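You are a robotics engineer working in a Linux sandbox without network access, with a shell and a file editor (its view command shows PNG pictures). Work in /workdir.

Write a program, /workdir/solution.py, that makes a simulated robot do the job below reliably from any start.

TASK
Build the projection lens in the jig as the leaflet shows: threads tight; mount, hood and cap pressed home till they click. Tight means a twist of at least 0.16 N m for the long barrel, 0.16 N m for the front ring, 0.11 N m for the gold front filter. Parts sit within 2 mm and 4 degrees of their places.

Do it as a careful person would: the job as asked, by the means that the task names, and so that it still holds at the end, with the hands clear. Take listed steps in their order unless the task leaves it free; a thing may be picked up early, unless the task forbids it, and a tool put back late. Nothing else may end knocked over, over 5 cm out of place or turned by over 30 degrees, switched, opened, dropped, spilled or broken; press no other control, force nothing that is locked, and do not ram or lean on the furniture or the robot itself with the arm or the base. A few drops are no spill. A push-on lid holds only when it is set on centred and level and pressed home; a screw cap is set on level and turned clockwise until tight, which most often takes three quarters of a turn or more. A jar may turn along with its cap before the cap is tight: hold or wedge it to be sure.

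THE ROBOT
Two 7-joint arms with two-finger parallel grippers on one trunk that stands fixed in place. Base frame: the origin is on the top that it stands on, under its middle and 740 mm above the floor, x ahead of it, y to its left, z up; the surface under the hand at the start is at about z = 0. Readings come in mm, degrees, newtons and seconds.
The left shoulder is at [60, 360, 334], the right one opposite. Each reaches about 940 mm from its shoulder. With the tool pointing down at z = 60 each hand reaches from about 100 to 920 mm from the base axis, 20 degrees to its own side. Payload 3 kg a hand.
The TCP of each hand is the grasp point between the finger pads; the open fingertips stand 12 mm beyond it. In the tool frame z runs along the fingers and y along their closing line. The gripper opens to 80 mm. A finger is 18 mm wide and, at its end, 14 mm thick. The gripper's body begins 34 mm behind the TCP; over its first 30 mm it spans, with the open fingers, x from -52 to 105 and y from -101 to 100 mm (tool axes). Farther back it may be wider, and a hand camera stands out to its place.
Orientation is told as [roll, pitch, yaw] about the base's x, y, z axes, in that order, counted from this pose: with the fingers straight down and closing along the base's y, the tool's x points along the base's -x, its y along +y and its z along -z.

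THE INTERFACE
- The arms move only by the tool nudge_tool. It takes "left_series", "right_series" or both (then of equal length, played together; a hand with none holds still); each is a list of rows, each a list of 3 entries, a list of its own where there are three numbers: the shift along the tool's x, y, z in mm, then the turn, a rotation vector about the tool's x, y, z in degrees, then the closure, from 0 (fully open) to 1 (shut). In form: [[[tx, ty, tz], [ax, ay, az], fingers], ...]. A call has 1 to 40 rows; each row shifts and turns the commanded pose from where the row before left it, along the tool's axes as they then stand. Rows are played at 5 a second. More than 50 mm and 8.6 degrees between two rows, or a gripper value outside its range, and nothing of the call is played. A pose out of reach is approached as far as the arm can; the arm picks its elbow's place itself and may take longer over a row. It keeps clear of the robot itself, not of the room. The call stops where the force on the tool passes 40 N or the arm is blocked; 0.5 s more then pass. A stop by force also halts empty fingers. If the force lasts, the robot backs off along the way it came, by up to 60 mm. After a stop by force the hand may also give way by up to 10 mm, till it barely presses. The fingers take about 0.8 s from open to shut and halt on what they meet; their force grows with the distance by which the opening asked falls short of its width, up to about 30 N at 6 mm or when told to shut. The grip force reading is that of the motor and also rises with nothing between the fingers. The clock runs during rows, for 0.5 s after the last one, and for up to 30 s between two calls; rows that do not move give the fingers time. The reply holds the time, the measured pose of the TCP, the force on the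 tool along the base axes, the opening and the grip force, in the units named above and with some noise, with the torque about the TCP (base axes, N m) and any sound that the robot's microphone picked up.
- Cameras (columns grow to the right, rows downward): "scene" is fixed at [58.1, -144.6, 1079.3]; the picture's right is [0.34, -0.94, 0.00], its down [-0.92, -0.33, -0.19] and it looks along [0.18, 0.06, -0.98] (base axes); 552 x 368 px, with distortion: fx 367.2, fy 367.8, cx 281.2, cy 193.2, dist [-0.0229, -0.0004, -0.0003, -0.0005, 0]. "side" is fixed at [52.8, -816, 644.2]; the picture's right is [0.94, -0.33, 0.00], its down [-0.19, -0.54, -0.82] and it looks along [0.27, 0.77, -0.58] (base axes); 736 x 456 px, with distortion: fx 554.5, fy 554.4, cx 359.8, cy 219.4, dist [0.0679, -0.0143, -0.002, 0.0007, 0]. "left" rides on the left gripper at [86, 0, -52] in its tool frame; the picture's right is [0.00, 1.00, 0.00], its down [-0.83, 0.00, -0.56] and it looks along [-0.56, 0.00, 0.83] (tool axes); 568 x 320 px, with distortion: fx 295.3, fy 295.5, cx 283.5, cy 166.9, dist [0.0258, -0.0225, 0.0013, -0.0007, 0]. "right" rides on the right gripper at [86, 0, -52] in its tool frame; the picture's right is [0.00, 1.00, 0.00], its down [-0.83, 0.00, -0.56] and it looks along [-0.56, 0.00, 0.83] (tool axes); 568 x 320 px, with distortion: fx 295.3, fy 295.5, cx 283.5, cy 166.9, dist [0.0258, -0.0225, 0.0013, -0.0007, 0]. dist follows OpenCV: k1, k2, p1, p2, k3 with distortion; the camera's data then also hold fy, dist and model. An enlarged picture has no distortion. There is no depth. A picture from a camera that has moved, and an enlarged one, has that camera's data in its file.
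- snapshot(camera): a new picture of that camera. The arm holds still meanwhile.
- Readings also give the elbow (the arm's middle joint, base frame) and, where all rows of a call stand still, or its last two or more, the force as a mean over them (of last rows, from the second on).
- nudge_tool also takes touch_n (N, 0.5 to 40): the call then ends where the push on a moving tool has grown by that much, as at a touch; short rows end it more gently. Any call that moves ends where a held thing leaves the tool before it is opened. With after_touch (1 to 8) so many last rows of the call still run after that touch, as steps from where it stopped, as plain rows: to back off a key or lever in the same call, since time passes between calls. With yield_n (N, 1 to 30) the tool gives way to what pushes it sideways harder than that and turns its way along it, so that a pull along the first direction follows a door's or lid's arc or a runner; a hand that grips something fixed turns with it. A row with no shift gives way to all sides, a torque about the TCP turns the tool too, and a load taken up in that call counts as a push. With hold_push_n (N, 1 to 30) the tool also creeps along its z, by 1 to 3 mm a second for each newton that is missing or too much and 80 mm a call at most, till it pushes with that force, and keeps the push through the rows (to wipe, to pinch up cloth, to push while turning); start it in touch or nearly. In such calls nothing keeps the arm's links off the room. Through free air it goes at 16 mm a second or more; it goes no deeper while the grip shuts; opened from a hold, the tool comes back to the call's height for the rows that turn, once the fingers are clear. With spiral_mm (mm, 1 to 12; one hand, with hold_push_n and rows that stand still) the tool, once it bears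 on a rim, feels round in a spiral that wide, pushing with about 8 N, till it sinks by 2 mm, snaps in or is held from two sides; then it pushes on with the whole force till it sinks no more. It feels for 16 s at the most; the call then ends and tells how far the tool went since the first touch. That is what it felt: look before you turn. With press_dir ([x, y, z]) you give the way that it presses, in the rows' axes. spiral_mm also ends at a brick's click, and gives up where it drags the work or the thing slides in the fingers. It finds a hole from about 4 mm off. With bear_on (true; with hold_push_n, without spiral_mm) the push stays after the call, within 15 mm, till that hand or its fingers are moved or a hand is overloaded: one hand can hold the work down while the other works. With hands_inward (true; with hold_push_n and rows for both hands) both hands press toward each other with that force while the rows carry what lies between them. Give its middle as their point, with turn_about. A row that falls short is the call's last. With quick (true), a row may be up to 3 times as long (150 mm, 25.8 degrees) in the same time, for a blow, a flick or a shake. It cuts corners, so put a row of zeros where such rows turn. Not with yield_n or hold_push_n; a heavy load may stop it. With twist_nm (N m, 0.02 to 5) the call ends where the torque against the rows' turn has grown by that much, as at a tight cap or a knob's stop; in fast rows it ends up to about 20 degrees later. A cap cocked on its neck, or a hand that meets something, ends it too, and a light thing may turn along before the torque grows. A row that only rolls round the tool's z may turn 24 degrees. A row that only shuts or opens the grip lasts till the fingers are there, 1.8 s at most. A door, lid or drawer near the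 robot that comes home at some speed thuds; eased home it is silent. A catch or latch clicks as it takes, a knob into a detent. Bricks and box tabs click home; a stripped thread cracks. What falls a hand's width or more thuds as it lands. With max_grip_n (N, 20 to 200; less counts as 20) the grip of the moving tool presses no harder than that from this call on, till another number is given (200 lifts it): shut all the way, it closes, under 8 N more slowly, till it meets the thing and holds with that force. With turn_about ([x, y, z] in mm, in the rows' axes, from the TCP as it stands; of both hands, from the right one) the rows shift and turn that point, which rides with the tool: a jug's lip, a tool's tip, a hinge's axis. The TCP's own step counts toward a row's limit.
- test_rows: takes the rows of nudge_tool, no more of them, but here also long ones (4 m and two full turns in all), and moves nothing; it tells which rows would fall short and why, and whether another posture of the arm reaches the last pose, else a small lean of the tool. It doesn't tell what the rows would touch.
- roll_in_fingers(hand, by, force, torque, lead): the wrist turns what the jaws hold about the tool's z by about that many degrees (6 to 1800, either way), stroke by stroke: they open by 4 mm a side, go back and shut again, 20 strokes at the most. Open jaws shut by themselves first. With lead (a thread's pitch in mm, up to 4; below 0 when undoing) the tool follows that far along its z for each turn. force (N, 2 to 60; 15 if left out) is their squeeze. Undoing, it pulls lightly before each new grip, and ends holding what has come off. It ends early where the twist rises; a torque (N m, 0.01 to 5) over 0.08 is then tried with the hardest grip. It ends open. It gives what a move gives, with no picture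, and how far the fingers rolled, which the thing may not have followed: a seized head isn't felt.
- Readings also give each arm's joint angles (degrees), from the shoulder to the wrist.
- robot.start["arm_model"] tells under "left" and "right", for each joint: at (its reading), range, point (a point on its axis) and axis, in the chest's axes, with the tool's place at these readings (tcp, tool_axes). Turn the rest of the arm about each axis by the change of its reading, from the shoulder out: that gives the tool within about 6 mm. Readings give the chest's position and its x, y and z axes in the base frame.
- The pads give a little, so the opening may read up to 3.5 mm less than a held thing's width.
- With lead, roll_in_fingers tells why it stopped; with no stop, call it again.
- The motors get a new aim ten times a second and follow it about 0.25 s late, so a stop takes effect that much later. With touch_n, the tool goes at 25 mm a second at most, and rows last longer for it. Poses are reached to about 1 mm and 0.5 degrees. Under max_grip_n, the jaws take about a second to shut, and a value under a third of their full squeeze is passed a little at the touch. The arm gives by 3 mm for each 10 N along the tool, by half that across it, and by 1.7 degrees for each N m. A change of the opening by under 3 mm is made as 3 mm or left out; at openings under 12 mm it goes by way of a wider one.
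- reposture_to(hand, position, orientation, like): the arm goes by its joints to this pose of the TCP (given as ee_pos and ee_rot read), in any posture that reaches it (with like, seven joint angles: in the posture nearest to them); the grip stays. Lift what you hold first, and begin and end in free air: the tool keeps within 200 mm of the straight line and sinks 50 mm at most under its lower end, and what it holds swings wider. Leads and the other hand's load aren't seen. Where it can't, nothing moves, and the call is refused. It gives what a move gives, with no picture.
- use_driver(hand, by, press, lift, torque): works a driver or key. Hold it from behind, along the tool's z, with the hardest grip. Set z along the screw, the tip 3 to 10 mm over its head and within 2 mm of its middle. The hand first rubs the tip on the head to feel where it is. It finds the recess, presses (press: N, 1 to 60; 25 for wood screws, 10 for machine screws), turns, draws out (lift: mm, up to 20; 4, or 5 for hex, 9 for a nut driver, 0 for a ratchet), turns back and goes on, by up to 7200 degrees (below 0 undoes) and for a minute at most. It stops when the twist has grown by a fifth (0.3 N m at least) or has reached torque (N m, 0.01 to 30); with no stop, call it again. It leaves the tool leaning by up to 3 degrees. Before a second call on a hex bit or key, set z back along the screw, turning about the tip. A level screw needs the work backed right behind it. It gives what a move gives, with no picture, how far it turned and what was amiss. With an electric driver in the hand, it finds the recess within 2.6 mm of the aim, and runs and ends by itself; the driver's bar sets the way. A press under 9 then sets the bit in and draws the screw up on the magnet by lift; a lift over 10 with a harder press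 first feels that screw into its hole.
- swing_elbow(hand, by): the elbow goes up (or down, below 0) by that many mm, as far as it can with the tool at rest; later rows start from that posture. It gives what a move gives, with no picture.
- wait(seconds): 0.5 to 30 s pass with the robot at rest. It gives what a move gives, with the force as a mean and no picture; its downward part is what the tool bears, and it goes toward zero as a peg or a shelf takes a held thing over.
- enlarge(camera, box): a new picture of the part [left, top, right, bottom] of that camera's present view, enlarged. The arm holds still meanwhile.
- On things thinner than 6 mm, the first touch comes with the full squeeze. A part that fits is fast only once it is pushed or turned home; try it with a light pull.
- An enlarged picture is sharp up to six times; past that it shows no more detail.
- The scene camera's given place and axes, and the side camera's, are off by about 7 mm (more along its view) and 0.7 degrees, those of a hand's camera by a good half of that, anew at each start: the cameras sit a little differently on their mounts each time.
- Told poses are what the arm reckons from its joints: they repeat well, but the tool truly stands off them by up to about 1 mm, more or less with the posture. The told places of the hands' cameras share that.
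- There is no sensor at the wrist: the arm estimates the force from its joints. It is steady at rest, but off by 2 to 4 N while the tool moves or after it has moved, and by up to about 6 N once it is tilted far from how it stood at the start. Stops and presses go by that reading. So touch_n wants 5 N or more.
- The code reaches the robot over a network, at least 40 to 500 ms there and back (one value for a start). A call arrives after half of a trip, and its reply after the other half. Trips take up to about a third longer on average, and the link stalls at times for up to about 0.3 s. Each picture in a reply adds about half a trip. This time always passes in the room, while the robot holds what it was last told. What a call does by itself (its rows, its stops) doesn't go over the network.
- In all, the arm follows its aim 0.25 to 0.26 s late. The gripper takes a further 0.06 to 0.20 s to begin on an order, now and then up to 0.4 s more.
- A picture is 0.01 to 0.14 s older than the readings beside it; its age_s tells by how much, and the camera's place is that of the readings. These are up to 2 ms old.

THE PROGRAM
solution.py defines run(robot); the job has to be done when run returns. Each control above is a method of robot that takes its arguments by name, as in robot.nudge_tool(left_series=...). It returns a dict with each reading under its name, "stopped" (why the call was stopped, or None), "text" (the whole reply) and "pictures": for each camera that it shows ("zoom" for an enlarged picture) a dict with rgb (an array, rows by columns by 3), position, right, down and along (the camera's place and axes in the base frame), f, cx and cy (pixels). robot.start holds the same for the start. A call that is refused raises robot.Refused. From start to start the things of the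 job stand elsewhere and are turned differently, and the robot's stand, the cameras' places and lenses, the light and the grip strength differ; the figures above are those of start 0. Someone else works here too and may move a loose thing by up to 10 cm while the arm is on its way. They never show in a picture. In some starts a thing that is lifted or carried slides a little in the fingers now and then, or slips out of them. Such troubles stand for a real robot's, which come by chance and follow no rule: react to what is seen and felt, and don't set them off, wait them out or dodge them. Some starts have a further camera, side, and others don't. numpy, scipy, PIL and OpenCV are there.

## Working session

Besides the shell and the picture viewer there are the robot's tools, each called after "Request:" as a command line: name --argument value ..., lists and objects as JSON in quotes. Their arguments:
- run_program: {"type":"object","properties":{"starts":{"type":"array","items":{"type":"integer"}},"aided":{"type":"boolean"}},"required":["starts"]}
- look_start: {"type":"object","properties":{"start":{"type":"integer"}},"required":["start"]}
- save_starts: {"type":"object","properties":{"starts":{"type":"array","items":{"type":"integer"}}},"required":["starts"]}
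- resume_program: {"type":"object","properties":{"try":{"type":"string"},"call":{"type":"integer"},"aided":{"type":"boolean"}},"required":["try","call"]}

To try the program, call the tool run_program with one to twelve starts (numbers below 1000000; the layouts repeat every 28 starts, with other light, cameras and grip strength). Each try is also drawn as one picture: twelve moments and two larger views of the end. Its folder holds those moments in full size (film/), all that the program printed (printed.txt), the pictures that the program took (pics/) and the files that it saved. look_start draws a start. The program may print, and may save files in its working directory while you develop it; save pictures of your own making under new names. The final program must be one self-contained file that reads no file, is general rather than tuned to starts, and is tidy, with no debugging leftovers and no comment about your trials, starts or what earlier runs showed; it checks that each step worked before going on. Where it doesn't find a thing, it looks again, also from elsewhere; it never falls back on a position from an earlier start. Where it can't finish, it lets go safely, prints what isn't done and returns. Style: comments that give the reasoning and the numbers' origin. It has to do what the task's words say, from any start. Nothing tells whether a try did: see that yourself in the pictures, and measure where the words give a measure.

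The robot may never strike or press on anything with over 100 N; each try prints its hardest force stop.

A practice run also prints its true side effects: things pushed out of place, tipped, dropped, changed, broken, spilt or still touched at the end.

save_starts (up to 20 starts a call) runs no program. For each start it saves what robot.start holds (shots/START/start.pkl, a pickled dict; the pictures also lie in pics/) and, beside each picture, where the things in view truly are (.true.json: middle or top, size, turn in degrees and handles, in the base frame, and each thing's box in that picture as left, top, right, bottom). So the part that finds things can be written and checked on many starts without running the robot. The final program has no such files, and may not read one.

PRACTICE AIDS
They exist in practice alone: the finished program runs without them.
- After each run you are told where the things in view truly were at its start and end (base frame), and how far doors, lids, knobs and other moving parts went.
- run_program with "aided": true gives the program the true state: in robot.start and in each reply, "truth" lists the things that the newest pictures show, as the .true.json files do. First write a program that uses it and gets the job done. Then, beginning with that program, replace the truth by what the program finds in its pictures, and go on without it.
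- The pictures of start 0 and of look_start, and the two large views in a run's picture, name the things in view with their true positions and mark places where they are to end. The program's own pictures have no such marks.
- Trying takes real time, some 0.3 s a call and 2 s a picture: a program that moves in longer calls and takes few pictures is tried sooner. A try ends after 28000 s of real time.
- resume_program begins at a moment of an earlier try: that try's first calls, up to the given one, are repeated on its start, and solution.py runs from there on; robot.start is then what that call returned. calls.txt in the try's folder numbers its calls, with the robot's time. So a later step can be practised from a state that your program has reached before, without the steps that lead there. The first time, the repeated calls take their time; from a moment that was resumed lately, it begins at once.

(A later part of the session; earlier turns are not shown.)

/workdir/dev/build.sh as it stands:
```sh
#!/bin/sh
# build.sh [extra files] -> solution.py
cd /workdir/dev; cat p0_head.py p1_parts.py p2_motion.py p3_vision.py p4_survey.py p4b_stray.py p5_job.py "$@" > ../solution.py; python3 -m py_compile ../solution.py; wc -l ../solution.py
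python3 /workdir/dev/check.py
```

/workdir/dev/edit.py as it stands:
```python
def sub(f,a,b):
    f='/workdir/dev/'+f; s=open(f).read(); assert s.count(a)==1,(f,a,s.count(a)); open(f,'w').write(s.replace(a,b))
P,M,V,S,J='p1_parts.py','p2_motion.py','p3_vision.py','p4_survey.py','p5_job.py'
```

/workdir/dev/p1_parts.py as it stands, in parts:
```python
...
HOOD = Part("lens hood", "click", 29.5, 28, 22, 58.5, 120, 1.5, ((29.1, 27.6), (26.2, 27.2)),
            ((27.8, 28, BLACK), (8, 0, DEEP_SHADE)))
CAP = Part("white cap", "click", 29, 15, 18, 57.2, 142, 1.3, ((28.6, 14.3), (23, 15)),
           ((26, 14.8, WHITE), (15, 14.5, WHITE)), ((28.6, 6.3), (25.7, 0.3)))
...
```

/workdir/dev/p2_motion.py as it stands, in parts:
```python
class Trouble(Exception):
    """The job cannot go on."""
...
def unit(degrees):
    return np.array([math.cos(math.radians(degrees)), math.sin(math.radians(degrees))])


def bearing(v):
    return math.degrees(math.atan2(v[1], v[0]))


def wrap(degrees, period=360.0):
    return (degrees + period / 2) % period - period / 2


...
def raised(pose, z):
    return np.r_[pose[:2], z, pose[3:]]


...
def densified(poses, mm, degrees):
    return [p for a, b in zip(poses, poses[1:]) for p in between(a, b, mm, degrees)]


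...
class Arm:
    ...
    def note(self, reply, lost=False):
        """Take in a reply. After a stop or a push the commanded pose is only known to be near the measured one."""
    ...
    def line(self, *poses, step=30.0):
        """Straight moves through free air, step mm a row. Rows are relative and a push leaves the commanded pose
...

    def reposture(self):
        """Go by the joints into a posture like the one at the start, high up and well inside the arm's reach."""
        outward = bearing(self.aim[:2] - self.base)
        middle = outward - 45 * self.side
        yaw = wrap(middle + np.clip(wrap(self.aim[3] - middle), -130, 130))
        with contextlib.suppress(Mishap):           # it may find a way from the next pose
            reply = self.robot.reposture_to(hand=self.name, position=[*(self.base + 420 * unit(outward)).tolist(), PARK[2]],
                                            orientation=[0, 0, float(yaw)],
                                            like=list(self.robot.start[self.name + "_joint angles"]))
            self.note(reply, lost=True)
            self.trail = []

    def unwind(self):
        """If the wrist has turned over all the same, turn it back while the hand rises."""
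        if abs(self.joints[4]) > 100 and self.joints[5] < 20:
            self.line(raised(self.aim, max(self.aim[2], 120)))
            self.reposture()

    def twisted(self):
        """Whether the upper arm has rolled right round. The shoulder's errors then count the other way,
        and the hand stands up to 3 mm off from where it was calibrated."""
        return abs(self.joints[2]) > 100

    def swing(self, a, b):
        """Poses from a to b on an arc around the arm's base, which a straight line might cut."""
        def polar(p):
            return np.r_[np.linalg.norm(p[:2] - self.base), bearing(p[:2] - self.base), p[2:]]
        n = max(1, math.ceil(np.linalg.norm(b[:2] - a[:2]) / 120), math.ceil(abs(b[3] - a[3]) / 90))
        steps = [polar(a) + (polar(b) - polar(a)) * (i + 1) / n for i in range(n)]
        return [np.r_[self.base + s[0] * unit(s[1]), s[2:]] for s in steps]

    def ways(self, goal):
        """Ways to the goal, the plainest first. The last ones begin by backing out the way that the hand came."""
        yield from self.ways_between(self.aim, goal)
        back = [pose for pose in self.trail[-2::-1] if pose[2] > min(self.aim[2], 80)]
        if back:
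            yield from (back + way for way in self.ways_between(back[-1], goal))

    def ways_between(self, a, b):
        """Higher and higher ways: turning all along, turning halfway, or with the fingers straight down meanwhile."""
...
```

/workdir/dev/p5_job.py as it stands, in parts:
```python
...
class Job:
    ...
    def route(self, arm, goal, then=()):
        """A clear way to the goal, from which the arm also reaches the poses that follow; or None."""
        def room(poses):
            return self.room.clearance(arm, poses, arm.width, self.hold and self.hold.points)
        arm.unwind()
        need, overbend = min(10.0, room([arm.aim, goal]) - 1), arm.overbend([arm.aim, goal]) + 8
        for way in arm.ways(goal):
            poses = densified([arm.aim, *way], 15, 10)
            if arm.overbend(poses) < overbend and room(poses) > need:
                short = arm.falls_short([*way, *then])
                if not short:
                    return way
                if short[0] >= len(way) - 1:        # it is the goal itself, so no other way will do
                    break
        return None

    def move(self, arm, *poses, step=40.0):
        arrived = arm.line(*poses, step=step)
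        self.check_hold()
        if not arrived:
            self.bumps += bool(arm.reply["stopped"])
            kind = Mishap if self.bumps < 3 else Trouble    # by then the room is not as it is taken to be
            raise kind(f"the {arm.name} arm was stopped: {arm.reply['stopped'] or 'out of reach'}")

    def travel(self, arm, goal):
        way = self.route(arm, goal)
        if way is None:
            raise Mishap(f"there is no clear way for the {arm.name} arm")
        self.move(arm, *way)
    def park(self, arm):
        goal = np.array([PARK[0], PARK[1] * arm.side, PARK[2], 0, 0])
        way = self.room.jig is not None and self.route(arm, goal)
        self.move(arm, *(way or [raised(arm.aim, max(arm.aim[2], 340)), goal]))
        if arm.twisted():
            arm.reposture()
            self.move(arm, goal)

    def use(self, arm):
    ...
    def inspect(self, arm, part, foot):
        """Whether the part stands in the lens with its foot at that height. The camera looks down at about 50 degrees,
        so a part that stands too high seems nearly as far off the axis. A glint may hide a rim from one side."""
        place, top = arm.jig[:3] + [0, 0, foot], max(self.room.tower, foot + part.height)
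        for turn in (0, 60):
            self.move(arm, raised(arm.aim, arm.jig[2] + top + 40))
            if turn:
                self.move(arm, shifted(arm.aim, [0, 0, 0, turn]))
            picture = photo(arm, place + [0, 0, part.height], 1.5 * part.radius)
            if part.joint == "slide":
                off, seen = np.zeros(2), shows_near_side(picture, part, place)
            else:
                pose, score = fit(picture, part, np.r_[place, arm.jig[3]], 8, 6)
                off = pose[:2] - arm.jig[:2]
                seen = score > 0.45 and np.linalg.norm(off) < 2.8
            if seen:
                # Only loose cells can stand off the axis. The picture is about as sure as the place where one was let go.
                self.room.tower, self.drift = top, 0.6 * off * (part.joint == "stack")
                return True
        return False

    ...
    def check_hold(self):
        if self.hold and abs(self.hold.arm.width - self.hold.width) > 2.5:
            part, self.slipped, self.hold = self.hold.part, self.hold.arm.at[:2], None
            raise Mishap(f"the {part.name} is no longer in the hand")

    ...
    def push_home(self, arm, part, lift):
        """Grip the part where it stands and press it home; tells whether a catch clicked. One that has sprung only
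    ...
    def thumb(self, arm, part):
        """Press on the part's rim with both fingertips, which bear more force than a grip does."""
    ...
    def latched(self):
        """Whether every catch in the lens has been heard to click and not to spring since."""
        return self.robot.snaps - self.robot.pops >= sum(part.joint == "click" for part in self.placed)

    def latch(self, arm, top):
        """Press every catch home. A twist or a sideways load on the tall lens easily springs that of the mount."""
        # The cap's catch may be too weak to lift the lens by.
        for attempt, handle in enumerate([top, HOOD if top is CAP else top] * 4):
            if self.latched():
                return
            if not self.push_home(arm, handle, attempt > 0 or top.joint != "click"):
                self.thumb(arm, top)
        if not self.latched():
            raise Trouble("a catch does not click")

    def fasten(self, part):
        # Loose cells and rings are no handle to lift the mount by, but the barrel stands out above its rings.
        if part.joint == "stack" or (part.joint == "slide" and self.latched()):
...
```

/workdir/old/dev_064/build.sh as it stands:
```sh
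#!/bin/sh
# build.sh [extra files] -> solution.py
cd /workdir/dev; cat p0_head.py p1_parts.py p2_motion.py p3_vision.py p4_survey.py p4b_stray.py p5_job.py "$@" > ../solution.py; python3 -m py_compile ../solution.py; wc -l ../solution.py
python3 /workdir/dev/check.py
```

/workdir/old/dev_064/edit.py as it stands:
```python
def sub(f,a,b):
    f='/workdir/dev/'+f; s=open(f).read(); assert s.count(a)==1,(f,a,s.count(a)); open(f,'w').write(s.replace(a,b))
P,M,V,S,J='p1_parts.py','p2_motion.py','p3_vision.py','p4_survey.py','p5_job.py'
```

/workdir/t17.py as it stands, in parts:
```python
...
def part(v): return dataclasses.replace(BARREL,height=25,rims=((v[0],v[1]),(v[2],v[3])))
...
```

```bash
cd /workdir; cp -r dev old/dev_065; cat > /tmp/e1.py <<'EOF'
exec(open('/workdir/dev/edit.py').read())
s=open('/workdir/dev/'+M).read()
a=s.index('    def reposture(self):'); b=s.index('    def swing(self, a, b):')
s=s[:a]+'''    def unwind(self):
        """If the wrist has turned over all the same, go by the joints into a posture like the one at the start,
        high up and well inside the arm's reach."""
        if abs(self.joints[4]) > 100 and self.joints[5] < 20:
            self.line(raised(self.aim, max(self.aim[2], 120)))
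            outward = bearing(self.aim[:2] - self.base)
            middle, place = outward - 45 * self.side, self.base + 420 * unit(outward)
            yaw = float(wrap(middle + np.clip(wrap(self.aim[3] - middle), -130, 130)))
            with contextlib.suppress(Mishap):       # it may find a way from the next pose
                reply = self.robot.reposture_to(hand=self.name, position=[*place.tolist(), 320], orientation=[0, 0, yaw],
                                                like=list(self.robot.start[self.name + "_joint angles"]))
                self.note(reply, lost=True)
                self.trail = []

'''+s[b:]
open('/workdir/dev/'+M,'w').write(s)
sub(M,'''    def ways(self, goal):
        """Ways to the goal, the plainest first. The last ones begin by backing out the way that the hand came."""
        yield from self.ways_between(self.aim, goal)
        back = [pose for pose in self.trail[-2::-1] if pose[2] > min(self.aim[2], 80)]
        if back:
''','''    def way_back(self):
        """Out of a cramped place, the way that the hand came."""
        return [pose for pose in self.trail[-2::-1] if pose[2] > min(self.aim[2], 80)]

    def ways(self, goal):
        """Ways to the goal, the plainest first. The last ones begin by backing out."""
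        yield from self.ways_between(self.aim, goal)
        back = self.way_back()
        if back:
''')
sub(J,'''                if short[0] >= len(way) - 1:        # it is the goal itself, so no other way will do
                    break
        return None

    def move(self, arm, *poses, step=40.0):
        arrived = arm.line(*poses, step=step)
        self.check_hold()
        if not arrived:
''','''                if short[0] >= len(way) - 1:        # it is the goal itself, so no other way will do
                    return None
        # Close by the robot's body the test may refuse even the way back. The arm then follows that as nearly as it can.
        back = arm.way_back()
        if not back or room(densified([arm.aim, *back], 15, 10)) < min(need, 2):
            return None
        for pose in back:
            self.move(arm, pose, exact=False)
        arm.trail = []
        return self.route(arm, goal, then)

    def move(self, arm, *poses, step=40.0, exact=True):
        arrived = arm.line(*poses, step=step)
        self.check_hold()
        if arm.reply["stopped"] or (exact and not arrived):
''')
sub(J,'''        if arm.twisted():
            arm.reposture()
            self.move(arm, goal)
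''','')
sub(J,'''        if arm.twisted():
            self.park(arm)
''','')
sub(J,'''        """Whether the part stands in the lens with its foot at that height. The camera looks down at about 50 degrees,
        so a part that stands too high seems nearly as far off the axis. A glint may hide a rim from one side."""''',
'''        """Whether the part stands in the lens with its foot at that height. The camera looks down at about 50 degrees,
        so a part that stands too high seems nearly as far off the axis. The hand's own error shows the same way, by up
        to 3 mm, and so does a lens that leans on a sprung catch. A glint may hide a rim from one side."""''')
sub(J,'''                seen = score > 0.45 and np.linalg.norm(off) < 2.8''','''                seen = score > 0.45 and np.linalg.norm(off) < (3.6 if part.joint == "stack" else 5)''')
sub(J,'''    def latch(self, arm, top):
        """Press every catch home. A twist or a sideways load on the tall lens easily springs that of the mount."""
        # The cap's catch may be too weak to lift the lens by.
        for attempt, handle in enumerate([top, HOOD if top is CAP else top] * 4):
            if self.latched():
                return
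            if not self.push_home(arm, handle, attempt > 0 or top.joint != "click"):
                self.thumb(arm, top)
        if not self.latched():
            raise Trouble("a catch does not click")
''','''    def latch(self, arm, top):
        """Press every catch home. A twist or a sideways load on the tall lens easily springs that of the mount.
        If that does not take again now, it is left to the next part, which may be a better handle."""
        clicks = top.joint == "click"
        # The cap's catch may be too weak to lift the lens by.
        for attempt, handle in enumerate([top, HOOD if top is CAP else top] * (4 if clicks else 2)):
            if self.latched():
                return
            if not self.push_home(arm, handle, attempt > 0 or not clicks):
                self.thumb(arm, top)
        if clicks and not self.latched():
            raise Trouble("a catch does not click")
''')
EOF
python3 /tmp/e1.py && dev/build.sh tail.py; grep -n "" runs/065_start266/calls.txt | sed -n '730,742p'
```

```text
1849 ../solution.py
undefined set() set() unused []
730:730 1048.9 s test_rows
731:731 1049.1 s test_rows
732:732 1049.3 s test_rows
733:733 1049.5 s test_rows
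734:734 1052.8 s nudge_tool
735:735 1053.0 s enlarge
736:736 1054.2 s nudge_tool
737:737 1057.3 s nudge_tool
738:738 1059.3 s nudge_tool
739:739 1060.8 s nudge_tool
740:740 1061.0 s enlarge
741:741 1061.3 s test_rows
742:742 1061.5 s test_rows
```

Request:
run_program --starts '[266,251,267,268,269,270,271,272,273,274,275,276]' --aided true

```text
start 266: the program ran to its end; ended at 1617 s after 1165 calls; force stops 0; side effects: none; picture: runs/067_start266/film.png
truly, at the start (base frame, mm): gold lens cell middle [199.0, 191.0, 8.0], turned -150.0 degrees; spacer ring middle [444.0, 272.0, 7.0], turned 17.0 degrees; red lens cell middle [259.0, 61.0, 8.0], turned -77.0 degrees; aperture stop middle [229.0, 256.0, 7.0], turned 80.0 degrees; green lens cell middle [564.0, 244.0, 8.0], turned 32.0 degrees; spacer ring middle [431.0, 109.0, 7.0], turned -157.0 degrees; blue lens cell middle [361.0, 156.0, 8.0], turned 84.0 degrees; aperture ring middle [198.0, -278.0, 8.0], turned 35.0 degrees; orange trim ring middle [434.0, -194.0, 6.0], turned 61.0 degrees; ribbed focus ring middle [398.0, -382.0, 22.0], turned -78.0 degrees; square lens mount middle [230.0, -121.0, 10.0], turned 111.0 degrees; long barrel middle [304.0, -324.0, 25.0], turned 124.0 degrees; front ring middle [567.0, -301.0, 10.0], turned -154.0 degrees; gold front filter middle [346.0, -243.0, 7.0], turned -74.0 degrees; lens hood middle [508.0, 104.0, 14.0], turned 5.0 degrees; white lens cap middle [333.0, -154.0, 8.0], turned -132.0 degrees
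truly, at the end (base frame, mm): gold lens cell middle [390.0, -20.0, 34.0], turned 141.0 degrees; spacer ring middle [390.0, -20.0, 88.0], turned -57.0 degrees; red lens cell middle [390.0, -20.0, 56.0], turned -125.0 degrees; aperture stop middle [390.0, -20.0, 67.0], turned 10.0 degrees; green lens cell middle [390.0, -21.0, 77.0], turned -57.0 degrees; spacer ring middle [390.0, -20.0, 45.0], turned -141.0 degrees; blue lens cell middle [390.0, -20.0, 99.0], turned 21.0 degrees; aperture ring middle [390.0, -20.0, 35.0], turned 146.0 degrees; orange trim ring middle [390.0, -20.0, 49.0], turned 91.0 degrees; ribbed focus ring middle [390.0, -20.0, 76.0], turned -69.0 degrees; square lens mount middle [390.0, -20.0, 20.0], turned -179.0 degrees; long barrel middle [390.0, -20.0, 65.0], turned 10.0 degrees; front ring middle [390.0, -20.0, 109.0], turned -155.0 degrees; gold front filter middle [390.0, -20.0, 123.0], turned -90.0 degrees; lens hood middle [390.0, -20.0, 134.0], turned 41.0 degrees; white lens cap middle [390.0, -20.0, 149.0], turned -153.0 degrees
the square mount is not where it was seen; looking again
the square mount catches 6.3 mm above its place; looking again
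the orange trim ring catches 72.6 mm above its place; looking again
the orange trim ring is no longer in the hand; looking again
The lens is built.
calls 1165 time 1617.2 MB 332

start 251: the program ran to its end; ended at 1679 s after 808 calls; force stops 0; side effects: none; picture: runs/067_start251/film.png
truly, at the start (base frame, mm): gold lens cell middle [518.0, 2.0, 8.0], turned 148.0 degrees; spacer ring middle [334.0, 205.0, 7.0], turned -98.0 degrees; red lens cell middle [503.0, 224.0, 8.0], turned -52.0 degrees; aperture stop middle [265.0, 73.0, 7.0], turned -126.0 degrees; green lens cell middle [403.0, 356.0, 8.0], turned 143.0 degrees; spacer ring middle [500.0, 354.0, 7.0], turned 47.0 degrees; blue lens cell middle [227.0, 203.0, 8.0], turned -119.0 degrees; aperture ring middle [360.0, -54.0, 8.0], turned 51.0 degrees; orange trim ring middle [398.0, -252.0, 6.0], turned -35.0 degrees; ribbed focus ring middle [515.0, -120.0, 22.0], turned 18.0 degrees; square lens mount middle [552.0, 455.0, 10.0], turned 112.0 degrees; long barrel middle [494.0, -265.0, 25.0], turned -81.0 degrees; front ring middle [287.0, -244.0, 10.0], turned 22.0 degrees; gold front filter middle [343.0, -159.0, 7.0], turned -68.0 degrees; lens hood middle [507.0, 138.0, 14.0], turned -167.0 degrees; white lens cap middle [270.0, -72.0, 8.0], turned -81.0 degrees
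truly, at the end (base frame, mm): gold lens cell middle [390.0, 80.0, 34.0], turned 29.0 degrees; spacer ring middle [390.0, 80.0, 45.0], turned -149.0 degrees; red lens cell middle [389.0, 80.0, 56.0], turned -173.0 degrees; aperture stop middle [389.0, 80.0, 67.0], turned -61.0 degrees; green lens cell middle [390.0, 80.0, 77.0], turned 66.0 degrees; spacer ring middle [390.0, 80.0, 88.0], turned -34.0 degrees; blue lens cell middle [390.0, 80.0, 99.0], turned -145.0 degrees; aperture ring middle [390.0, 80.0, 35.0], turned 11.0 degrees; orange trim ring middle [390.0, 80.0, 49.0], turned -49.0 degrees; ribbed focus ring middle [389.0, 80.0, 76.0], turned 67.0 degrees; square lens mount middle [390.0, 80.0, 20.0], turned 1.0 degrees; long barrel middle [390.0, 80.0, 65.0], turned -90.0 degrees; front ring middle [390.0, 80.0, 109.0], turned 10.0 degrees; gold front filter middle [390.0, 80.0, 123.0], turned -96.0 degrees; lens hood middle [390.0, 80.0, 134.0], turned -27.0 degrees; white lens cap middle [390.0, 80.0, 149.0], turned -96.0 degrees
the aperture stop is no longer in the hand; looking again
the aperture stop catches 8.2 mm above its place; looking again
The lens is built.
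calls 808 time 1679.1 MB 361

start 267: the program ran to its end; ended at 1697 s after 921 calls; force stops 0; side effects: none; picture: runs/067_start267/film.png
truly, at the start (base frame, mm): gold lens cell middle [406.0, 78.0, 8.0], turned 73.0 degrees; spacer ring middle [190.0, 167.0, 7.0], turned 144.0 degrees; red lens cell middle [102.0, 226.0, 8.0], turned -63.0 degrees; aperture stop middle [301.0, 180.0, 7.0], turned 34.0 degrees; green lens cell middle [441.0, 181.0, 8.0], turned -100.0 degrees; spacer ring middle [277.0, 362.0, 7.0], turned 33.0 degrees; blue lens cell middle [263.0, -127.0, 8.0], turned -76.0 degrees; aperture ring middle [363.0, -157.0, 8.0], turned 157.0 degrees; orange trim ring middle [435.0, -23.0, 6.0], turned -25.0 degrees; ribbed focus ring middle [532.0, -277.0, 22.0], turned 5.0 degrees; square lens mount middle [202.0, 19.0, 10.0], turned 89.0 degrees; long barrel middle [454.0, -380.0, 25.0], turned 163.0 degrees; front ring middle [472.0, -188.0, 10.0], turned 102.0 degrees; gold front filter middle [338.0, -289.0, 7.0], turned 119.0 degrees; lens hood middle [217.0, -336.0, 14.0], turned 113.0 degrees; white lens cap middle [341.0, -430.0, 8.0], turned -87.0 degrees
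truly, at the end (base frame, mm): gold lens cell middle [340.0, -20.0, 34.0], turned 41.0 degrees; spacer ring middle [340.0, -20.0, 45.0], turned 71.0 degrees; aperture stop middle [340.0, -20.0, 66.0], turned -22.0 degrees; green lens cell middle [340.0, -20.0, 77.0], turned 167.0 degrees; spacer ring middle [340.0, -20.0, 88.0], turned -35.0 degrees; blue lens cell middle [340.0, -20.0, 99.0], turned -103.0 degrees; aperture ring middle [340.0, -20.0, 35.0], turned 122.0 degrees; orange trim ring middle [340.0, -20.0, 49.0], turned -127.0 degrees; ribbed focus ring middle [340.0, -20.0, 76.0], turned 131.0 degrees; square lens mount middle [340.0, -20.0, 20.0], turned -1.0 degrees; long barrel middle [340.0, -20.0, 65.0], turned -81.0 degrees; front ring middle [340.0, -20.0, 109.0], turned 147.0 degrees; gold front filter middle [340.0, -20.0, 123.0], turned 104.0 degrees; lens hood middle [340.0, -20.0, 134.0], turned 95.0 degrees; white lens cap middle [340.0, -20.0, 149.0], turned -59.0 degrees
the blue cell is no longer in the hand; looking again
the focus ring catches 8.7 mm above its place; looking again
The lens is built.
calls 921 time 1696.4 MB 332

start 268: the program ran to its end; ended at 1538 s after 868 calls; force stops 0; side effects: none; picture: runs/067_start268/film.png
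truly, at the start (base frame, mm): gold lens cell middle [514.0, 334.0, 8.0], turned -87.0 degrees; spacer ring middle [118.0, 224.0, 7.0], turned -131.0 degrees; red lens cell middle [442.0, 415.0, 8.0], turned -37.0 degrees; aperture stop middle [393.0, -45.0, 7.0], turned -129.0 degrees; green lens cell middle [254.0, 504.0, 8.0], turned -53.0 degrees; spacer ring middle [275.0, -58.0, 7.0], turned 120.0 degrees; blue lens cell middle [441.0, 232.0, 8.0], turned -142.0 degrees; aperture ring middle [499.0, 83.0, 8.0], turned -25.0 degrees; orange trim ring middle [363.0, -133.0, 6.0], turned 111.0 degrees; ribbed focus ring middle [151.0, 36.0, 22.0], turned -144.0 degrees; square lens mount middle [320.0, 265.0, 10.0], turned -3.0 degrees; long barrel middle [480.0, -335.0, 25.0], turned 69.0 degrees; front ring middle [514.0, -216.0, 10.0], turned 142.0 degrees; gold front filter middle [348.0, -334.0, 7.0], turned 82.0 degrees; lens hood middle [499.0, -29.0, 14.0], turned -161.0 degrees; white lens cap middle [269.0, -207.0, 8.0], turned 135.0 degrees
truly, at the end (base frame, mm): gold lens cell middle [390.0, 80.0, 34.0], turned -158.0 degrees; spacer ring middle [390.0, 80.0, 88.0], turned -120.0 degrees; red lens cell middle [390.0, 80.0, 56.0], turned -122.0 degrees; aperture stop middle [390.0, 80.0, 66.0], turned -160.0 degrees; green lens cell middle [390.0, 80.0, 77.0], turned -127.0 degrees; spacer ring middle [390.0, 80.0, 45.0], turned 112.0 degrees; blue lens cell middle [390.0, 80.0, 99.0], turned 156.0 degrees; aperture ring middle [390.0, 80.0, 35.0], turned -33.0 degrees; orange trim ring middle [389.0, 80.0, 49.0], turned 83.0 degrees; ribbed focus ring middle [390.0, 79.0, 76.0], turned 161.0 degrees; square lens mount middle [390.0, 80.0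, 20.0], turned -90.0 degrees; long barrel middle [390.0, 80.0, 65.0], turned -130.0 degrees; front ring middle [390.0, 80.0, 109.0], turned 131.0 degrees; gold front filter middle [390.0, 80.0, 123.0], turned 85.0 degrees; lens hood middle [390.0, 80.0, 134.0], turned -103.0 degrees; white lens cap middle [390.0, 80.0, 149.0], turned 106.0 degrees
the spacer ring catches 1.7 mm above its place; looking again
the long barrel is no longer in the hand; looking again
The lens is built.
calls 868 time 1537.4 MB 340

start 269: the program ran to its end; ended at 1538 s after 1008 calls; force stops 0; side effects: none; picture: runs/067_start269/film.png
truly, at the start (base frame, mm): gold lens cell middle [326.0, 55.0, 8.0], turned 151.0 degrees; spacer ring middle [398.0, 171.0, 7.0], turned -22.0 degrees; red lens cell middle [128.0, -45.0, 8.0], turned -164.0 degrees; aperture stop middle [161.0, -143.0, 7.0], turned -52.0 degrees; green lens cell middle [396.0, 44.0, 8.0], turned 104.0 degrees; spacer ring middle [280.0, 170.0, 7.0], turned 89.0 degrees; blue lens cell middle [220.0, 79.0, 8.0], turned -50.0 degrees; aperture ring middle [240.0, -413.0, 8.0], turned -148.0 degrees; orange trim ring middle [101.0, -234.0, 6.0], turned 41.0 degrees; ribbed focus ring middle [335.0, -483.0, 22.0], turned 72.0 degrees; square lens mount middle [290.0, -191.0, 10.0], turned -36.0 degrees; long barrel middle [446.0, -440.0, 25.0], turned -94.0 degrees; front ring middle [221.0, -41.0, 10.0], turned -59.0 degrees; gold front filter middle [388.0, -309.0, 7.0], turned 134.0 degrees; lens hood middle [418.0, -196.0, 14.0], turned -7.0 degrees; white lens cap middle [285.0, -325.0, 8.0], turned -96.0 degrees
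truly, at the end (base frame, mm): gold lens cell middle [340.0, -70.0, 34.0], turned 8.0 degrees; spacer ring middle [340.0, -70.0, 88.0], turned -103.0 degrees; aperture stop middle [340.0, -70.0, 67.0], turned -71.0 degrees; green lens cell middle [340.0, -70.0, 77.0], turned 40.0 degrees; spacer ring middle [340.0, -70.0, 45.0], turned 38.0 degrees; blue lens cell middle [340.0, -70.0, 99.0], turned -107.0 degrees; aperture ring middle [341.0, -70.0, 35.0], turned 33.0 degrees; orange trim ring middle [340.0, -70.0, 49.0], turned -72.0 degrees; ribbed focus ring middle [340.0, -70.0, 76.0], turned 115.0 degrees; square lens mount middle [340.0, -70.0, 20.0], turned -89.0 degrees; long barrel middle [340.0, -70.0, 65.0], turned -102.0 degrees; front ring middle [340.0, -70.0, 109.0], turned -166.0 degrees; gold front filter middle [340.0, -70.0, 123.0], turned 136.0 degrees; lens hood middle [340.0, -70.0, 134.0], turned 60.0 degrees; white lens cap middle [340.0, -70.0, 149.0], turned -118.0 degrees
the gold cell catches 6.4 mm above its place; looking again
the gold cell is not where it was seen; looking again
the spacer ring catches 4.4 mm above its place; looking again
The lens is built.
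calls 1008 time 1537.6 MB 416

start 270: the program ran to its end; ended at 1343 s after 844 calls; force stops 0; side effects: none; picture: runs/067_start270/film.png
truly, at the start (base frame, mm): gold lens cell middle [197.0, -50.0, 8.0], turned 175.0 degrees; spacer ring middle [268.0, -50.0, 7.0], turned 6.0 degrees; red lens cell middle [264.0, 111.0, 8.0], turned -10.0 degrees; aperture stop middle [209.0, 293.0, 7.0], turned -66.0 degrees; green lens cell middle [347.0, 99.0, 8.0], turned 89.0 degrees; spacer ring middle [155.0, 113.0, 7.0], turned -178.0 degrees; blue lens cell middle [427.0, -20.0, 8.0], turned -27.0 degrees; aperture ring middle [340.0, -260.0, 8.0], turned 98.0 degrees; orange trim ring middle [140.0, -251.0, 6.0], turned -171.0 degrees; ribbed focus ring middle [635.0, -502.0, 22.0], turned -118.0 degrees; square lens mount middle [504.0, -30.0, 10.0], turned -107.0 degrees; long barrel middle [410.0, -443.0, 25.0], turned 75.0 degrees; front ring middle [268.0, -165.0, 10.0], turned 102.0 degrees; gold front filter middle [485.0, -233.0, 7.0], turned 15.0 degrees; lens hood middle [502.0, -124.0, 14.0], turned 138.0 degrees; white lens cap middle [294.0, -434.0, 8.0], turned -180.0 degrees
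truly, at the end (base frame, mm): gold lens cell middle [390.0, -120.0, 34.0], turned 108.0 degrees; spacer ring middle [390.0, -120.0, 45.0], turned -57.0 degrees; red lens cell middle [390.0, -120.0, 56.0], turned -63.0 degrees; aperture stop middle [390.0, -120.0, 66.0], turned -123.0 degrees; green lens cell middle [390.0, -120.0, 77.0], turned 42.0 degrees; spacer ring middle [390.0, -120.0, 88.0], turned 172.0 degrees; blue lens cell middle [390.0, -120.0, 99.0], turned -70.0 degrees; aperture ring middle [390.0, -120.0, 35.0], turned 67.0 degrees; orange trim ring middle [390.0, -121.0, 49.0], turned 41.0 degrees; ribbed focus ring middle [390.0, -121.0, 76.0], turned -97.0 degrees; square lens mount middle [390.0, -120.0, 20.0], turned -89.0 degrees; long barrel middle [390.0, -120.0, 65.0], turned -95.0 degrees; front ring middle [390.0, -120.0, 109.0], turned 72.0 degrees; gold front filter middle [390.0, -120.0, 123.0], turned 18.0 degrees; lens hood middle [390.0, -120.0, 134.0], turned 162.0 degrees; white lens cap middle [390.0, -120.0, 149.0], turned 142.0 degrees
the lens hood is not where it was seen; looking again
The lens is built.
calls 844 time 1342.9 MB 332

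start 271: the program ran to its end; ended at 1736 s after 823 calls; force stops 0; side effects: none; picture: runs/067_start271/film.png
truly, at the start (base frame, mm): gold lens cell middle [442.0, 169.0, 8.0], turned 162.0 degrees; spacer ring middle [172.0, 175.0, 7.0], turned -14.0 degrees; red lens cell middle [246.0, 302.0, 8.0], turned 30.0 degrees; aperture stop middle [487.0, 101.0, 7.0], turned -32.0 degrees; green lens cell middle [417.0, 278.0, 8.0], turned -131.0 degrees; spacer ring middle [359.0, -171.0, 7.0], turned -56.0 degrees; blue lens cell middle [601.0, 250.0, 8.0], turned 8.0 degrees; aperture ring middle [267.0, -168.0, 8.0], turned 110.0 degrees; orange trim ring middle [550.0, -410.0, 6.0], turned 114.0 degrees; ribbed focus ring middle [458.0, -260.0, 22.0], turned -105.0 degrees; square lens mount middle [263.0, 144.0, 10.0], turned 153.0 degrees; long barrel middle [324.0, -396.0, 25.0], turned 67.0 degrees; front ring middle [436.0, -147.0, 10.0], turned -177.0 degrees; gold front filter middle [273.0, -257.0, 7.0], turned 110.0 degrees; lens hood middle [507.0, -7.0, 14.0], turned 40.0 degrees; white lens cap middle [625.0, -301.0, 8.0], turned -11.0 degrees
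truly, at the end (base frame, mm): gold lens cell middle [390.0, -20.0, 34.0], turned 140.0 degrees; spacer ring middle [390.0, -20.0, 88.0], turned -86.0 degrees; red lens cell middle [390.0, -20.0, 56.0], turned -23.0 degrees; aperture stop middle [390.0, -20.0, 67.0], turned -6.0 degrees; green lens cell middle [390.0, -20.0, 77.0], turned 153.0 degrees; spacer ring middle [390.0, -20.0, 45.0], turned -10.0 degrees; blue lens cell middle [390.0, -20.0, 99.0], turned -64.0 degrees; aperture ring middle [390.0, -20.0, 35.0], turned 61.0 degrees; orange trim ring middle [390.0, -20.0, 49.0], turned 117.0 degrees; ribbed focus ring middle [390.0, -20.0, 76.0], turned -112.0 degrees; square lens mount middle [390.0, -20.0, 20.0], turned 90.0 degrees; long barrel middle [390.0, -20.0, 65.0], turned -92.0 degrees; front ring middle [390.0, -20.0, 109.0], turned 148.0 degrees; gold front filter middle [390.0, -20.0, 123.0], turned 87.0 degrees; lens hood middle [390.0, -20.0, 134.0], turned 33.0 degrees; white lens cap middle [390.0, -20.0, 149.0], turned -103.0 degrees
the blue cell is no longer in the hand; looking again
the orange trim ring is no longer in the hand; looking again
the white cap catches 5.1 mm above its place; looking again
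The lens is built.
calls 823 time 1735.4 MB 334

start 272: the program ran to its end; ended at 1045 s after 553 calls; force stops 0; side effects: none; picture: runs/067_start272/film.png
truly, at the start (base frame, mm): gold lens cell middle [243.0, 250.0, 8.0], turned -171.0 degrees; spacer ring middle [285.0, 127.0, 7.0], turned -90.0 degrees; red lens cell middle [193.0, 160.0, 8.0], turned 46.0 degrees; aperture stop middle [599.0, 251.0, 7.0], turned -143.0 degrees; green lens cell middle [454.0, 105.0, 8.0], turned -125.0 degrees; spacer ring middle [254.0, 55.0, 7.0], turned 81.0 degrees; blue lens cell middle [530.0, 68.0, 8.0], turned -12.0 degrees; aperture ring middle [388.0, 186.0, 8.0], turned 106.0 degrees; orange trim ring middle [271.0, -83.0, 6.0], turned 133.0 degrees; ribbed focus ring middle [475.0, -288.0, 22.0], turned -72.0 degrees; square lens mount middle [174.0, 83.0, 10.0], turned 75.0 degrees; long barrel middle [519.0, -395.0, 25.0], turned 66.0 degrees; front ring middle [335.0, -224.0, 10.0], turned -144.0 degrees; gold front filter middle [187.0, -142.0, 7.0], turned 0.0 degrees; lens hood middle [513.0, -29.0, 14.0], turned -149.0 degrees; white lens cap middle [367.0, -423.0, 8.0], turned 8.0 degrees
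truly, at the end (base frame, mm): gold lens cell middle [390.0, -20.0, 34.0], turned 121.0 degrees; spacer ring middle [390.0, -20.0, 88.0], turned -138.0 degrees; red lens cell middle [390.0, -20.0, 56.0], turned -15.0 degrees; aperture stop middle [390.0, -20.0, 66.0], turned 157.0 degrees; green lens cell middle [390.0, -20.0, 77.0], turned 169.0 degrees; spacer ring middle [390.0, -20.0, 45.0], turned 29.0 degrees; blue lens cell middle [390.0, -20.0, 99.0], turned -125.0 degrees; aperture ring middle [390.0, -20.0, 35.0], turned 41.0 degrees; orange trim ring middle [390.0, -19.0, 49.0], turned 114.0 degrees; ribbed focus ring middle [390.0, -20.0, 76.0], turned -77.0 degrees; square lens mount middle [390.0, -20.0, 20.0], turned 91.0 degrees; long barrel middle [390.0, -20.0, 65.0], turned -86.0 degrees; front ring middle [390.0, -20.0, 109.0], turned -177.0 degrees; gold front filter middle [390.0, -20.0, 123.0], turned -20.0 degrees; lens hood middle [390.0, -20.0, 134.0], turned 166.0 degrees; white lens cap middle [390.0, -20.0, 149.0], turned 24.0 degrees
The lens is built.
calls 553 time 1045.0 MB 332

start 273: the program ran to its end; ended at 1470 s after 915 calls; force stops 0; side effects: none; picture: runs/067_start273/film.png
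truly, at the start (base frame, mm): gold lens cell middle [499.0, -50.0, 8.0], turned 74.0 degrees; spacer ring middle [103.0, -38.0, 7.0], turned -127.0 degrees; red lens cell middle [510.0, 29.0, 8.0], turned 15.0 degrees; aperture stop middle [190.0, -45.0, 7.0], turned 163.0 degrees; green lens cell middle [362.0, 141.0, 8.0], turned -124.0 degrees; spacer ring middle [201.0, 161.0, 7.0], turned 97.0 degrees; blue lens cell middle [234.0, -164.0, 8.0], turned -145.0 degrees; aperture ring middle [301.0, -380.0, 8.0], turned -91.0 degrees; orange trim ring middle [470.0, -573.0, 6.0], turned -13.0 degrees; ribbed focus ring middle [559.0, -426.0, 22.0], turned -18.0 degrees; square lens mount middle [254.0, 267.0, 10.0], turned 101.0 degrees; long barrel middle [436.0, -259.0, 25.0], turned 50.0 degrees; front ring middle [238.0, -470.0, 10.0], turned -170.0 degrees; gold front filter middle [252.0, -294.0, 7.0], turned 17.0 degrees; lens hood middle [501.0, -149.0, 14.0], turned 98.0 degrees; white lens cap middle [324.0, -470.0, 8.0], turned -155.0 degrees
truly, at the end (base frame, mm): gold lens cell middle [390.0, -120.0, 34.0], turned 104.0 degrees; spacer ring middle [390.0, -120.0, 45.0], turned 144.0 degrees; red lens cell middle [390.0, -120.0, 56.0], turned 18.0 degrees; aperture stop middle [390.0, -120.0, 66.0], turned 56.0 degrees; green lens cell middle [390.0, -120.0, 77.0], turned -165.0 degrees; spacer ring middle [390.0, -120.0, 88.0], turned 27.0 degrees; blue lens cell middle [390.0, -120.0, 99.0], turned -175.0 degrees; aperture ring middle [390.0, -120.0, 35.0], turned -162.0 degrees; orange trim ring middle [390.0, -120.0, 49.0], turned 2.0 degrees; ribbed focus ring middle [390.0, -120.0, 76.0], turned 4.0 degrees; square lens mount middle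 [390.0, -120.0, 20.0], turned 1.0 degrees; long barrel middle [390.0, -120.0, 65.0], turned -95.0 degrees; front ring middle [390.0, -120.0, 109.0], turned -179.0 degrees; lens hood middle [390.0, -120.0, 134.0], turned 17.0 degrees; white lens cap middle [390.0, -120.0, 149.0], turned -144.0 degrees
the aperture stop catches 3.5 mm above its place; looking again
the green cell is no longer in the hand; looking again
The lens is built.
calls 915 time 1469.8 MB 347

start 274: the program ran to its end; ended at 1414 s after 852 calls; force stops 0; side effects: none; picture: runs/067_start274/film.png
truly, at the start (base frame, mm): gold lens cell middle [360.0, 181.0, 8.0], turned -77.0 degrees; spacer ring middle [458.0, 105.0, 7.0], turned 69.0 degrees; red lens cell middle [310.0, 416.0, 8.0], turned 165.0 degrees; aperture stop middle [175.0, 100.0, 7.0], turned -46.0 degrees; green lens cell middle [432.0, 247.0, 8.0], turned -33.0 degrees; spacer ring middle [282.0, 25.0, 7.0], turned 1.0 degrees; blue lens cell middle [496.0, -68.0, 8.0], turned -60.0 degrees; aperture ring middle [181.0, -161.0, 8.0], turned -88.0 degrees; orange trim ring middle [174.0, -298.0, 6.0], turned 74.0 degrees; ribbed focus ring middle [519.0, -240.0, 22.0], turned -174.0 degrees; square lens mount middle [233.0, 251.0, 10.0], turned 110.0 degrees; long barrel middle [491.0, -378.0, 25.0], turned 177.0 degrees; front ring middle [314.0, -248.0, 10.0], turned 12.0 degrees; gold front filter middle [430.0, -289.0, 7.0], turned 48.0 degrees; lens hood middle [475.0, -148.0, 14.0], turned -85.0 degrees; white lens cap middle [376.0, -410.0, 8.0], turned 56.0 degrees
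truly, at the end (base frame, mm): gold lens cell middle [390.0, -20.0, 34.0], turned -134.0 degrees; spacer ring middle [390.0, -20.0, 88.0], turned 7.0 degrees; red lens cell middle [390.0, -20.0, 56.0], turned 122.0 degrees; aperture stop middle [390.0, -20.0, 67.0], turned -79.0 degrees; green lens cell middle [390.0, -20.0, 77.0], turned -116.0 degrees; spacer ring middle [390.0, -20.0, 45.0], turned -67.0 degrees; blue lens cell middle [390.0, -20.0, 99.0], turned -61.0 degrees; aperture ring middle [390.0, -20.0, 35.0], turned -110.0 degrees; orange trim ring middle [390.0, -20.0, 49.0], turned -12.0 degrees; ribbed focus ring middle [390.0, -20.0, 76.0], turned -169.0 degrees; square lens mount middle [390.0, -20.0, 20.0], turned 91.0 degrees; long barrel middle [390.0, -20.0, 65.0], turned -6.0 degrees; front ring middle [390.0, -20.0, 109.0], turned -19.0 degrees; gold front filter middle [390.0, -20.0, 123.0], turned 33.0 degrees; lens hood middle [390.0, -20.0, 134.0], turned -119.0 degrees; white lens cap middle [390.0, -20.0, 151.0], turned 77.0 degrees
the long barrel is not where it was seen; looking again
The lens is built.
calls 852 time 1414.0 MB 332

start 275: the program ran to its end; ended at 1293 s after 742 calls; force stops 0; side effects: none; picture: runs/067_start275/film.png
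truly, at the start (base frame, mm): gold lens cell middle [290.0, -45.0, 8.0], turned 1.0 degrees; spacer ring middle [301.0, 96.0, 7.0], turned 70.0 degrees; red lens cell middle [138.0, 55.0, 8.0], turned 165.0 degrees; aperture stop middle [426.0, 99.0, 7.0], turned -133.0 degrees; green lens cell middle [393.0, -9.0, 8.0], turned 102.0 degrees; spacer ring middle [515.0, -166.0, 7.0], turned -8.0 degrees; blue lens cell middle [502.0, -20.0, 8.0], turned -24.0 degrees; aperture ring middle [190.0, -326.0, 8.0], turned 67.0 degrees; orange trim ring middle [613.0, -527.0, 6.0], turned 74.0 degrees; ribbed focus ring middle [532.0, -437.0, 22.0], turned 43.0 degrees; square lens mount middle [169.0, -29.0, 10.0], turned 5.0 degrees; long barrel middle [468.0, -278.0, 25.0], turned 7.0 degrees; front ring middle [343.0, -291.0, 10.0], turned -106.0 degrees; gold front filter middle [314.0, -410.0, 7.0], turned -58.0 degrees; lens hood middle [267.0, -130.0, 14.0], turned 171.0 degrees; white lens cap middle [320.0, -544.0, 8.0], turned 105.0 degrees
truly, at the end (base frame, mm): gold lens cell middle [390.0, -120.0, 34.0], turned -68.0 degrees; spacer ring middle [390.0, -120.0, 88.0], turned 9.0 degrees; red lens cell middle [390.0, -120.0, 56.0], turned 144.0 degrees; aperture stop middle [390.0, -120.0, 66.0], turned 176.0 degrees; green lens cell middle [390.0, -120.0, 77.0], turned 57.0 degrees; spacer ring middle [390.0, -120.0, 45.0], turned 32.0 degrees; blue lens cell middle [390.0, -120.0, 99.0], turned 10.0 degrees; aperture ring middle [390.0, -120.0, 35.0], turned 24.0 degrees; orange trim ring middle [390.0, -120.0, 49.0], turned 118.0 degrees; ribbed focus ring middle [390.0, -120.0, 76.0], turned 66.0 degrees; square lens mount middle [390.0, -120.0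, 20.0], turned -89.0 degrees; long barrel middle [390.0, -120.0, 65.0], turned -126.0 degrees; front ring middle [390.0, -120.0, 109.0], turned -136.0 degrees; gold front filter middle [390.0, -120.0, 123.0], turned -57.0 degrees; lens hood middle [390.0, -120.0, 134.0], turned -171.0 degrees; white lens cap middle [390.0, -120.0, 149.0], turned 132.0 degrees
the green cell is no longer in the hand; looking again
the long barrel is no longer in the hand; looking again
The lens is built.
calls 742 time 1293.4 MB 348

start 276: the program ran to its end; ended at 1233 s after 755 calls; force stops 1, the hardest at 111 N; side effects: none; picture: runs/067_start276/film.png
truly, at the start (base frame, mm): gold lens cell middle [370.0, 145.0, 8.0], turned 13.0 degrees; spacer ring middle [237.0, -9.0, 7.0], turned 99.0 degrees; red lens cell middle [189.0, 105.0, 8.0], turned 134.0 degrees; aperture stop middle [408.0, 222.0, 7.0], turned 8.0 degrees; green lens cell middle [207.0, 339.0, 8.0], turned -62.0 degrees; spacer ring middle [403.0, 343.0, 7.0], turned -22.0 degrees; blue lens cell middle [460.0, -96.0, 8.0], turned 74.0 degrees; aperture ring middle [456.0, 70.0, 8.0], turned -47.0 degrees; orange trim ring middle [93.0, -62.0, 6.0], turned 101.0 degrees; ribbed focus ring middle [323.0, -157.0, 22.0], turned -41.0 degrees; square lens mount middle [318.0, 248.0, 10.0], turned 14.0 degrees; long barrel middle [445.0, -230.0, 25.0], turned -104.0 degrees; front ring middle [160.0, -252.0, 10.0], turned 78.0 degrees; gold front filter middle [244.0, -253.0, 7.0], turned 33.0 degrees; lens hood middle [331.0, -287.0, 14.0], turned -168.0 degrees; white lens cap middle [560.0, -326.0, 8.0], turned 126.0 degrees
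truly, at the end (base frame, mm): gold lens cell middle [340.0, 30.0, 34.0], turned -113.0 degrees; spacer ring middle [340.0, 30.0, 45.0], turned -17.0 degrees; red lens cell middle [340.0, 30.0, 56.0], turned 110.0 degrees; aperture stop middle [340.0, 30.0, 67.0], turned -67.0 degrees; green lens cell middle [340.0, 30.0, 77.0], turned -121.0 degrees; spacer ring middle [340.0, 30.0, 88.0], turned -114.0 degrees; blue lens cell middle [340.0, 30.0, 99.0], turned -75.0 degrees; aperture ring middle [340.0, 30.0, 35.0], turned -178.0 degrees; orange trim ring middle [340.0, 30.0, 49.0], turned 13.0 degrees; ribbed focus ring middle [340.0, 31.0, 76.0], turned -65.0 degrees; square lens mount middle [340.0, 30.0, 20.0], turned -89.0 degrees; long barrel middle [340.0, 30.0, 65.0], turned -17.0 degrees; front ring middle [340.0, 30.0, 109.0], turned 9.0 degrees; gold front filter middle [340.0, 30.0, 123.0], turned 41.0 degrees; lens hood middle [340.0, 30.0, 134.0], turned -168.0 degrees; white lens cap middle [340.0, 30.0, 149.0], turned 146.0 degrees
the gold cell is not where it was seen; looking again
The lens is built.
calls 755 time 1233.1 MB 332
```

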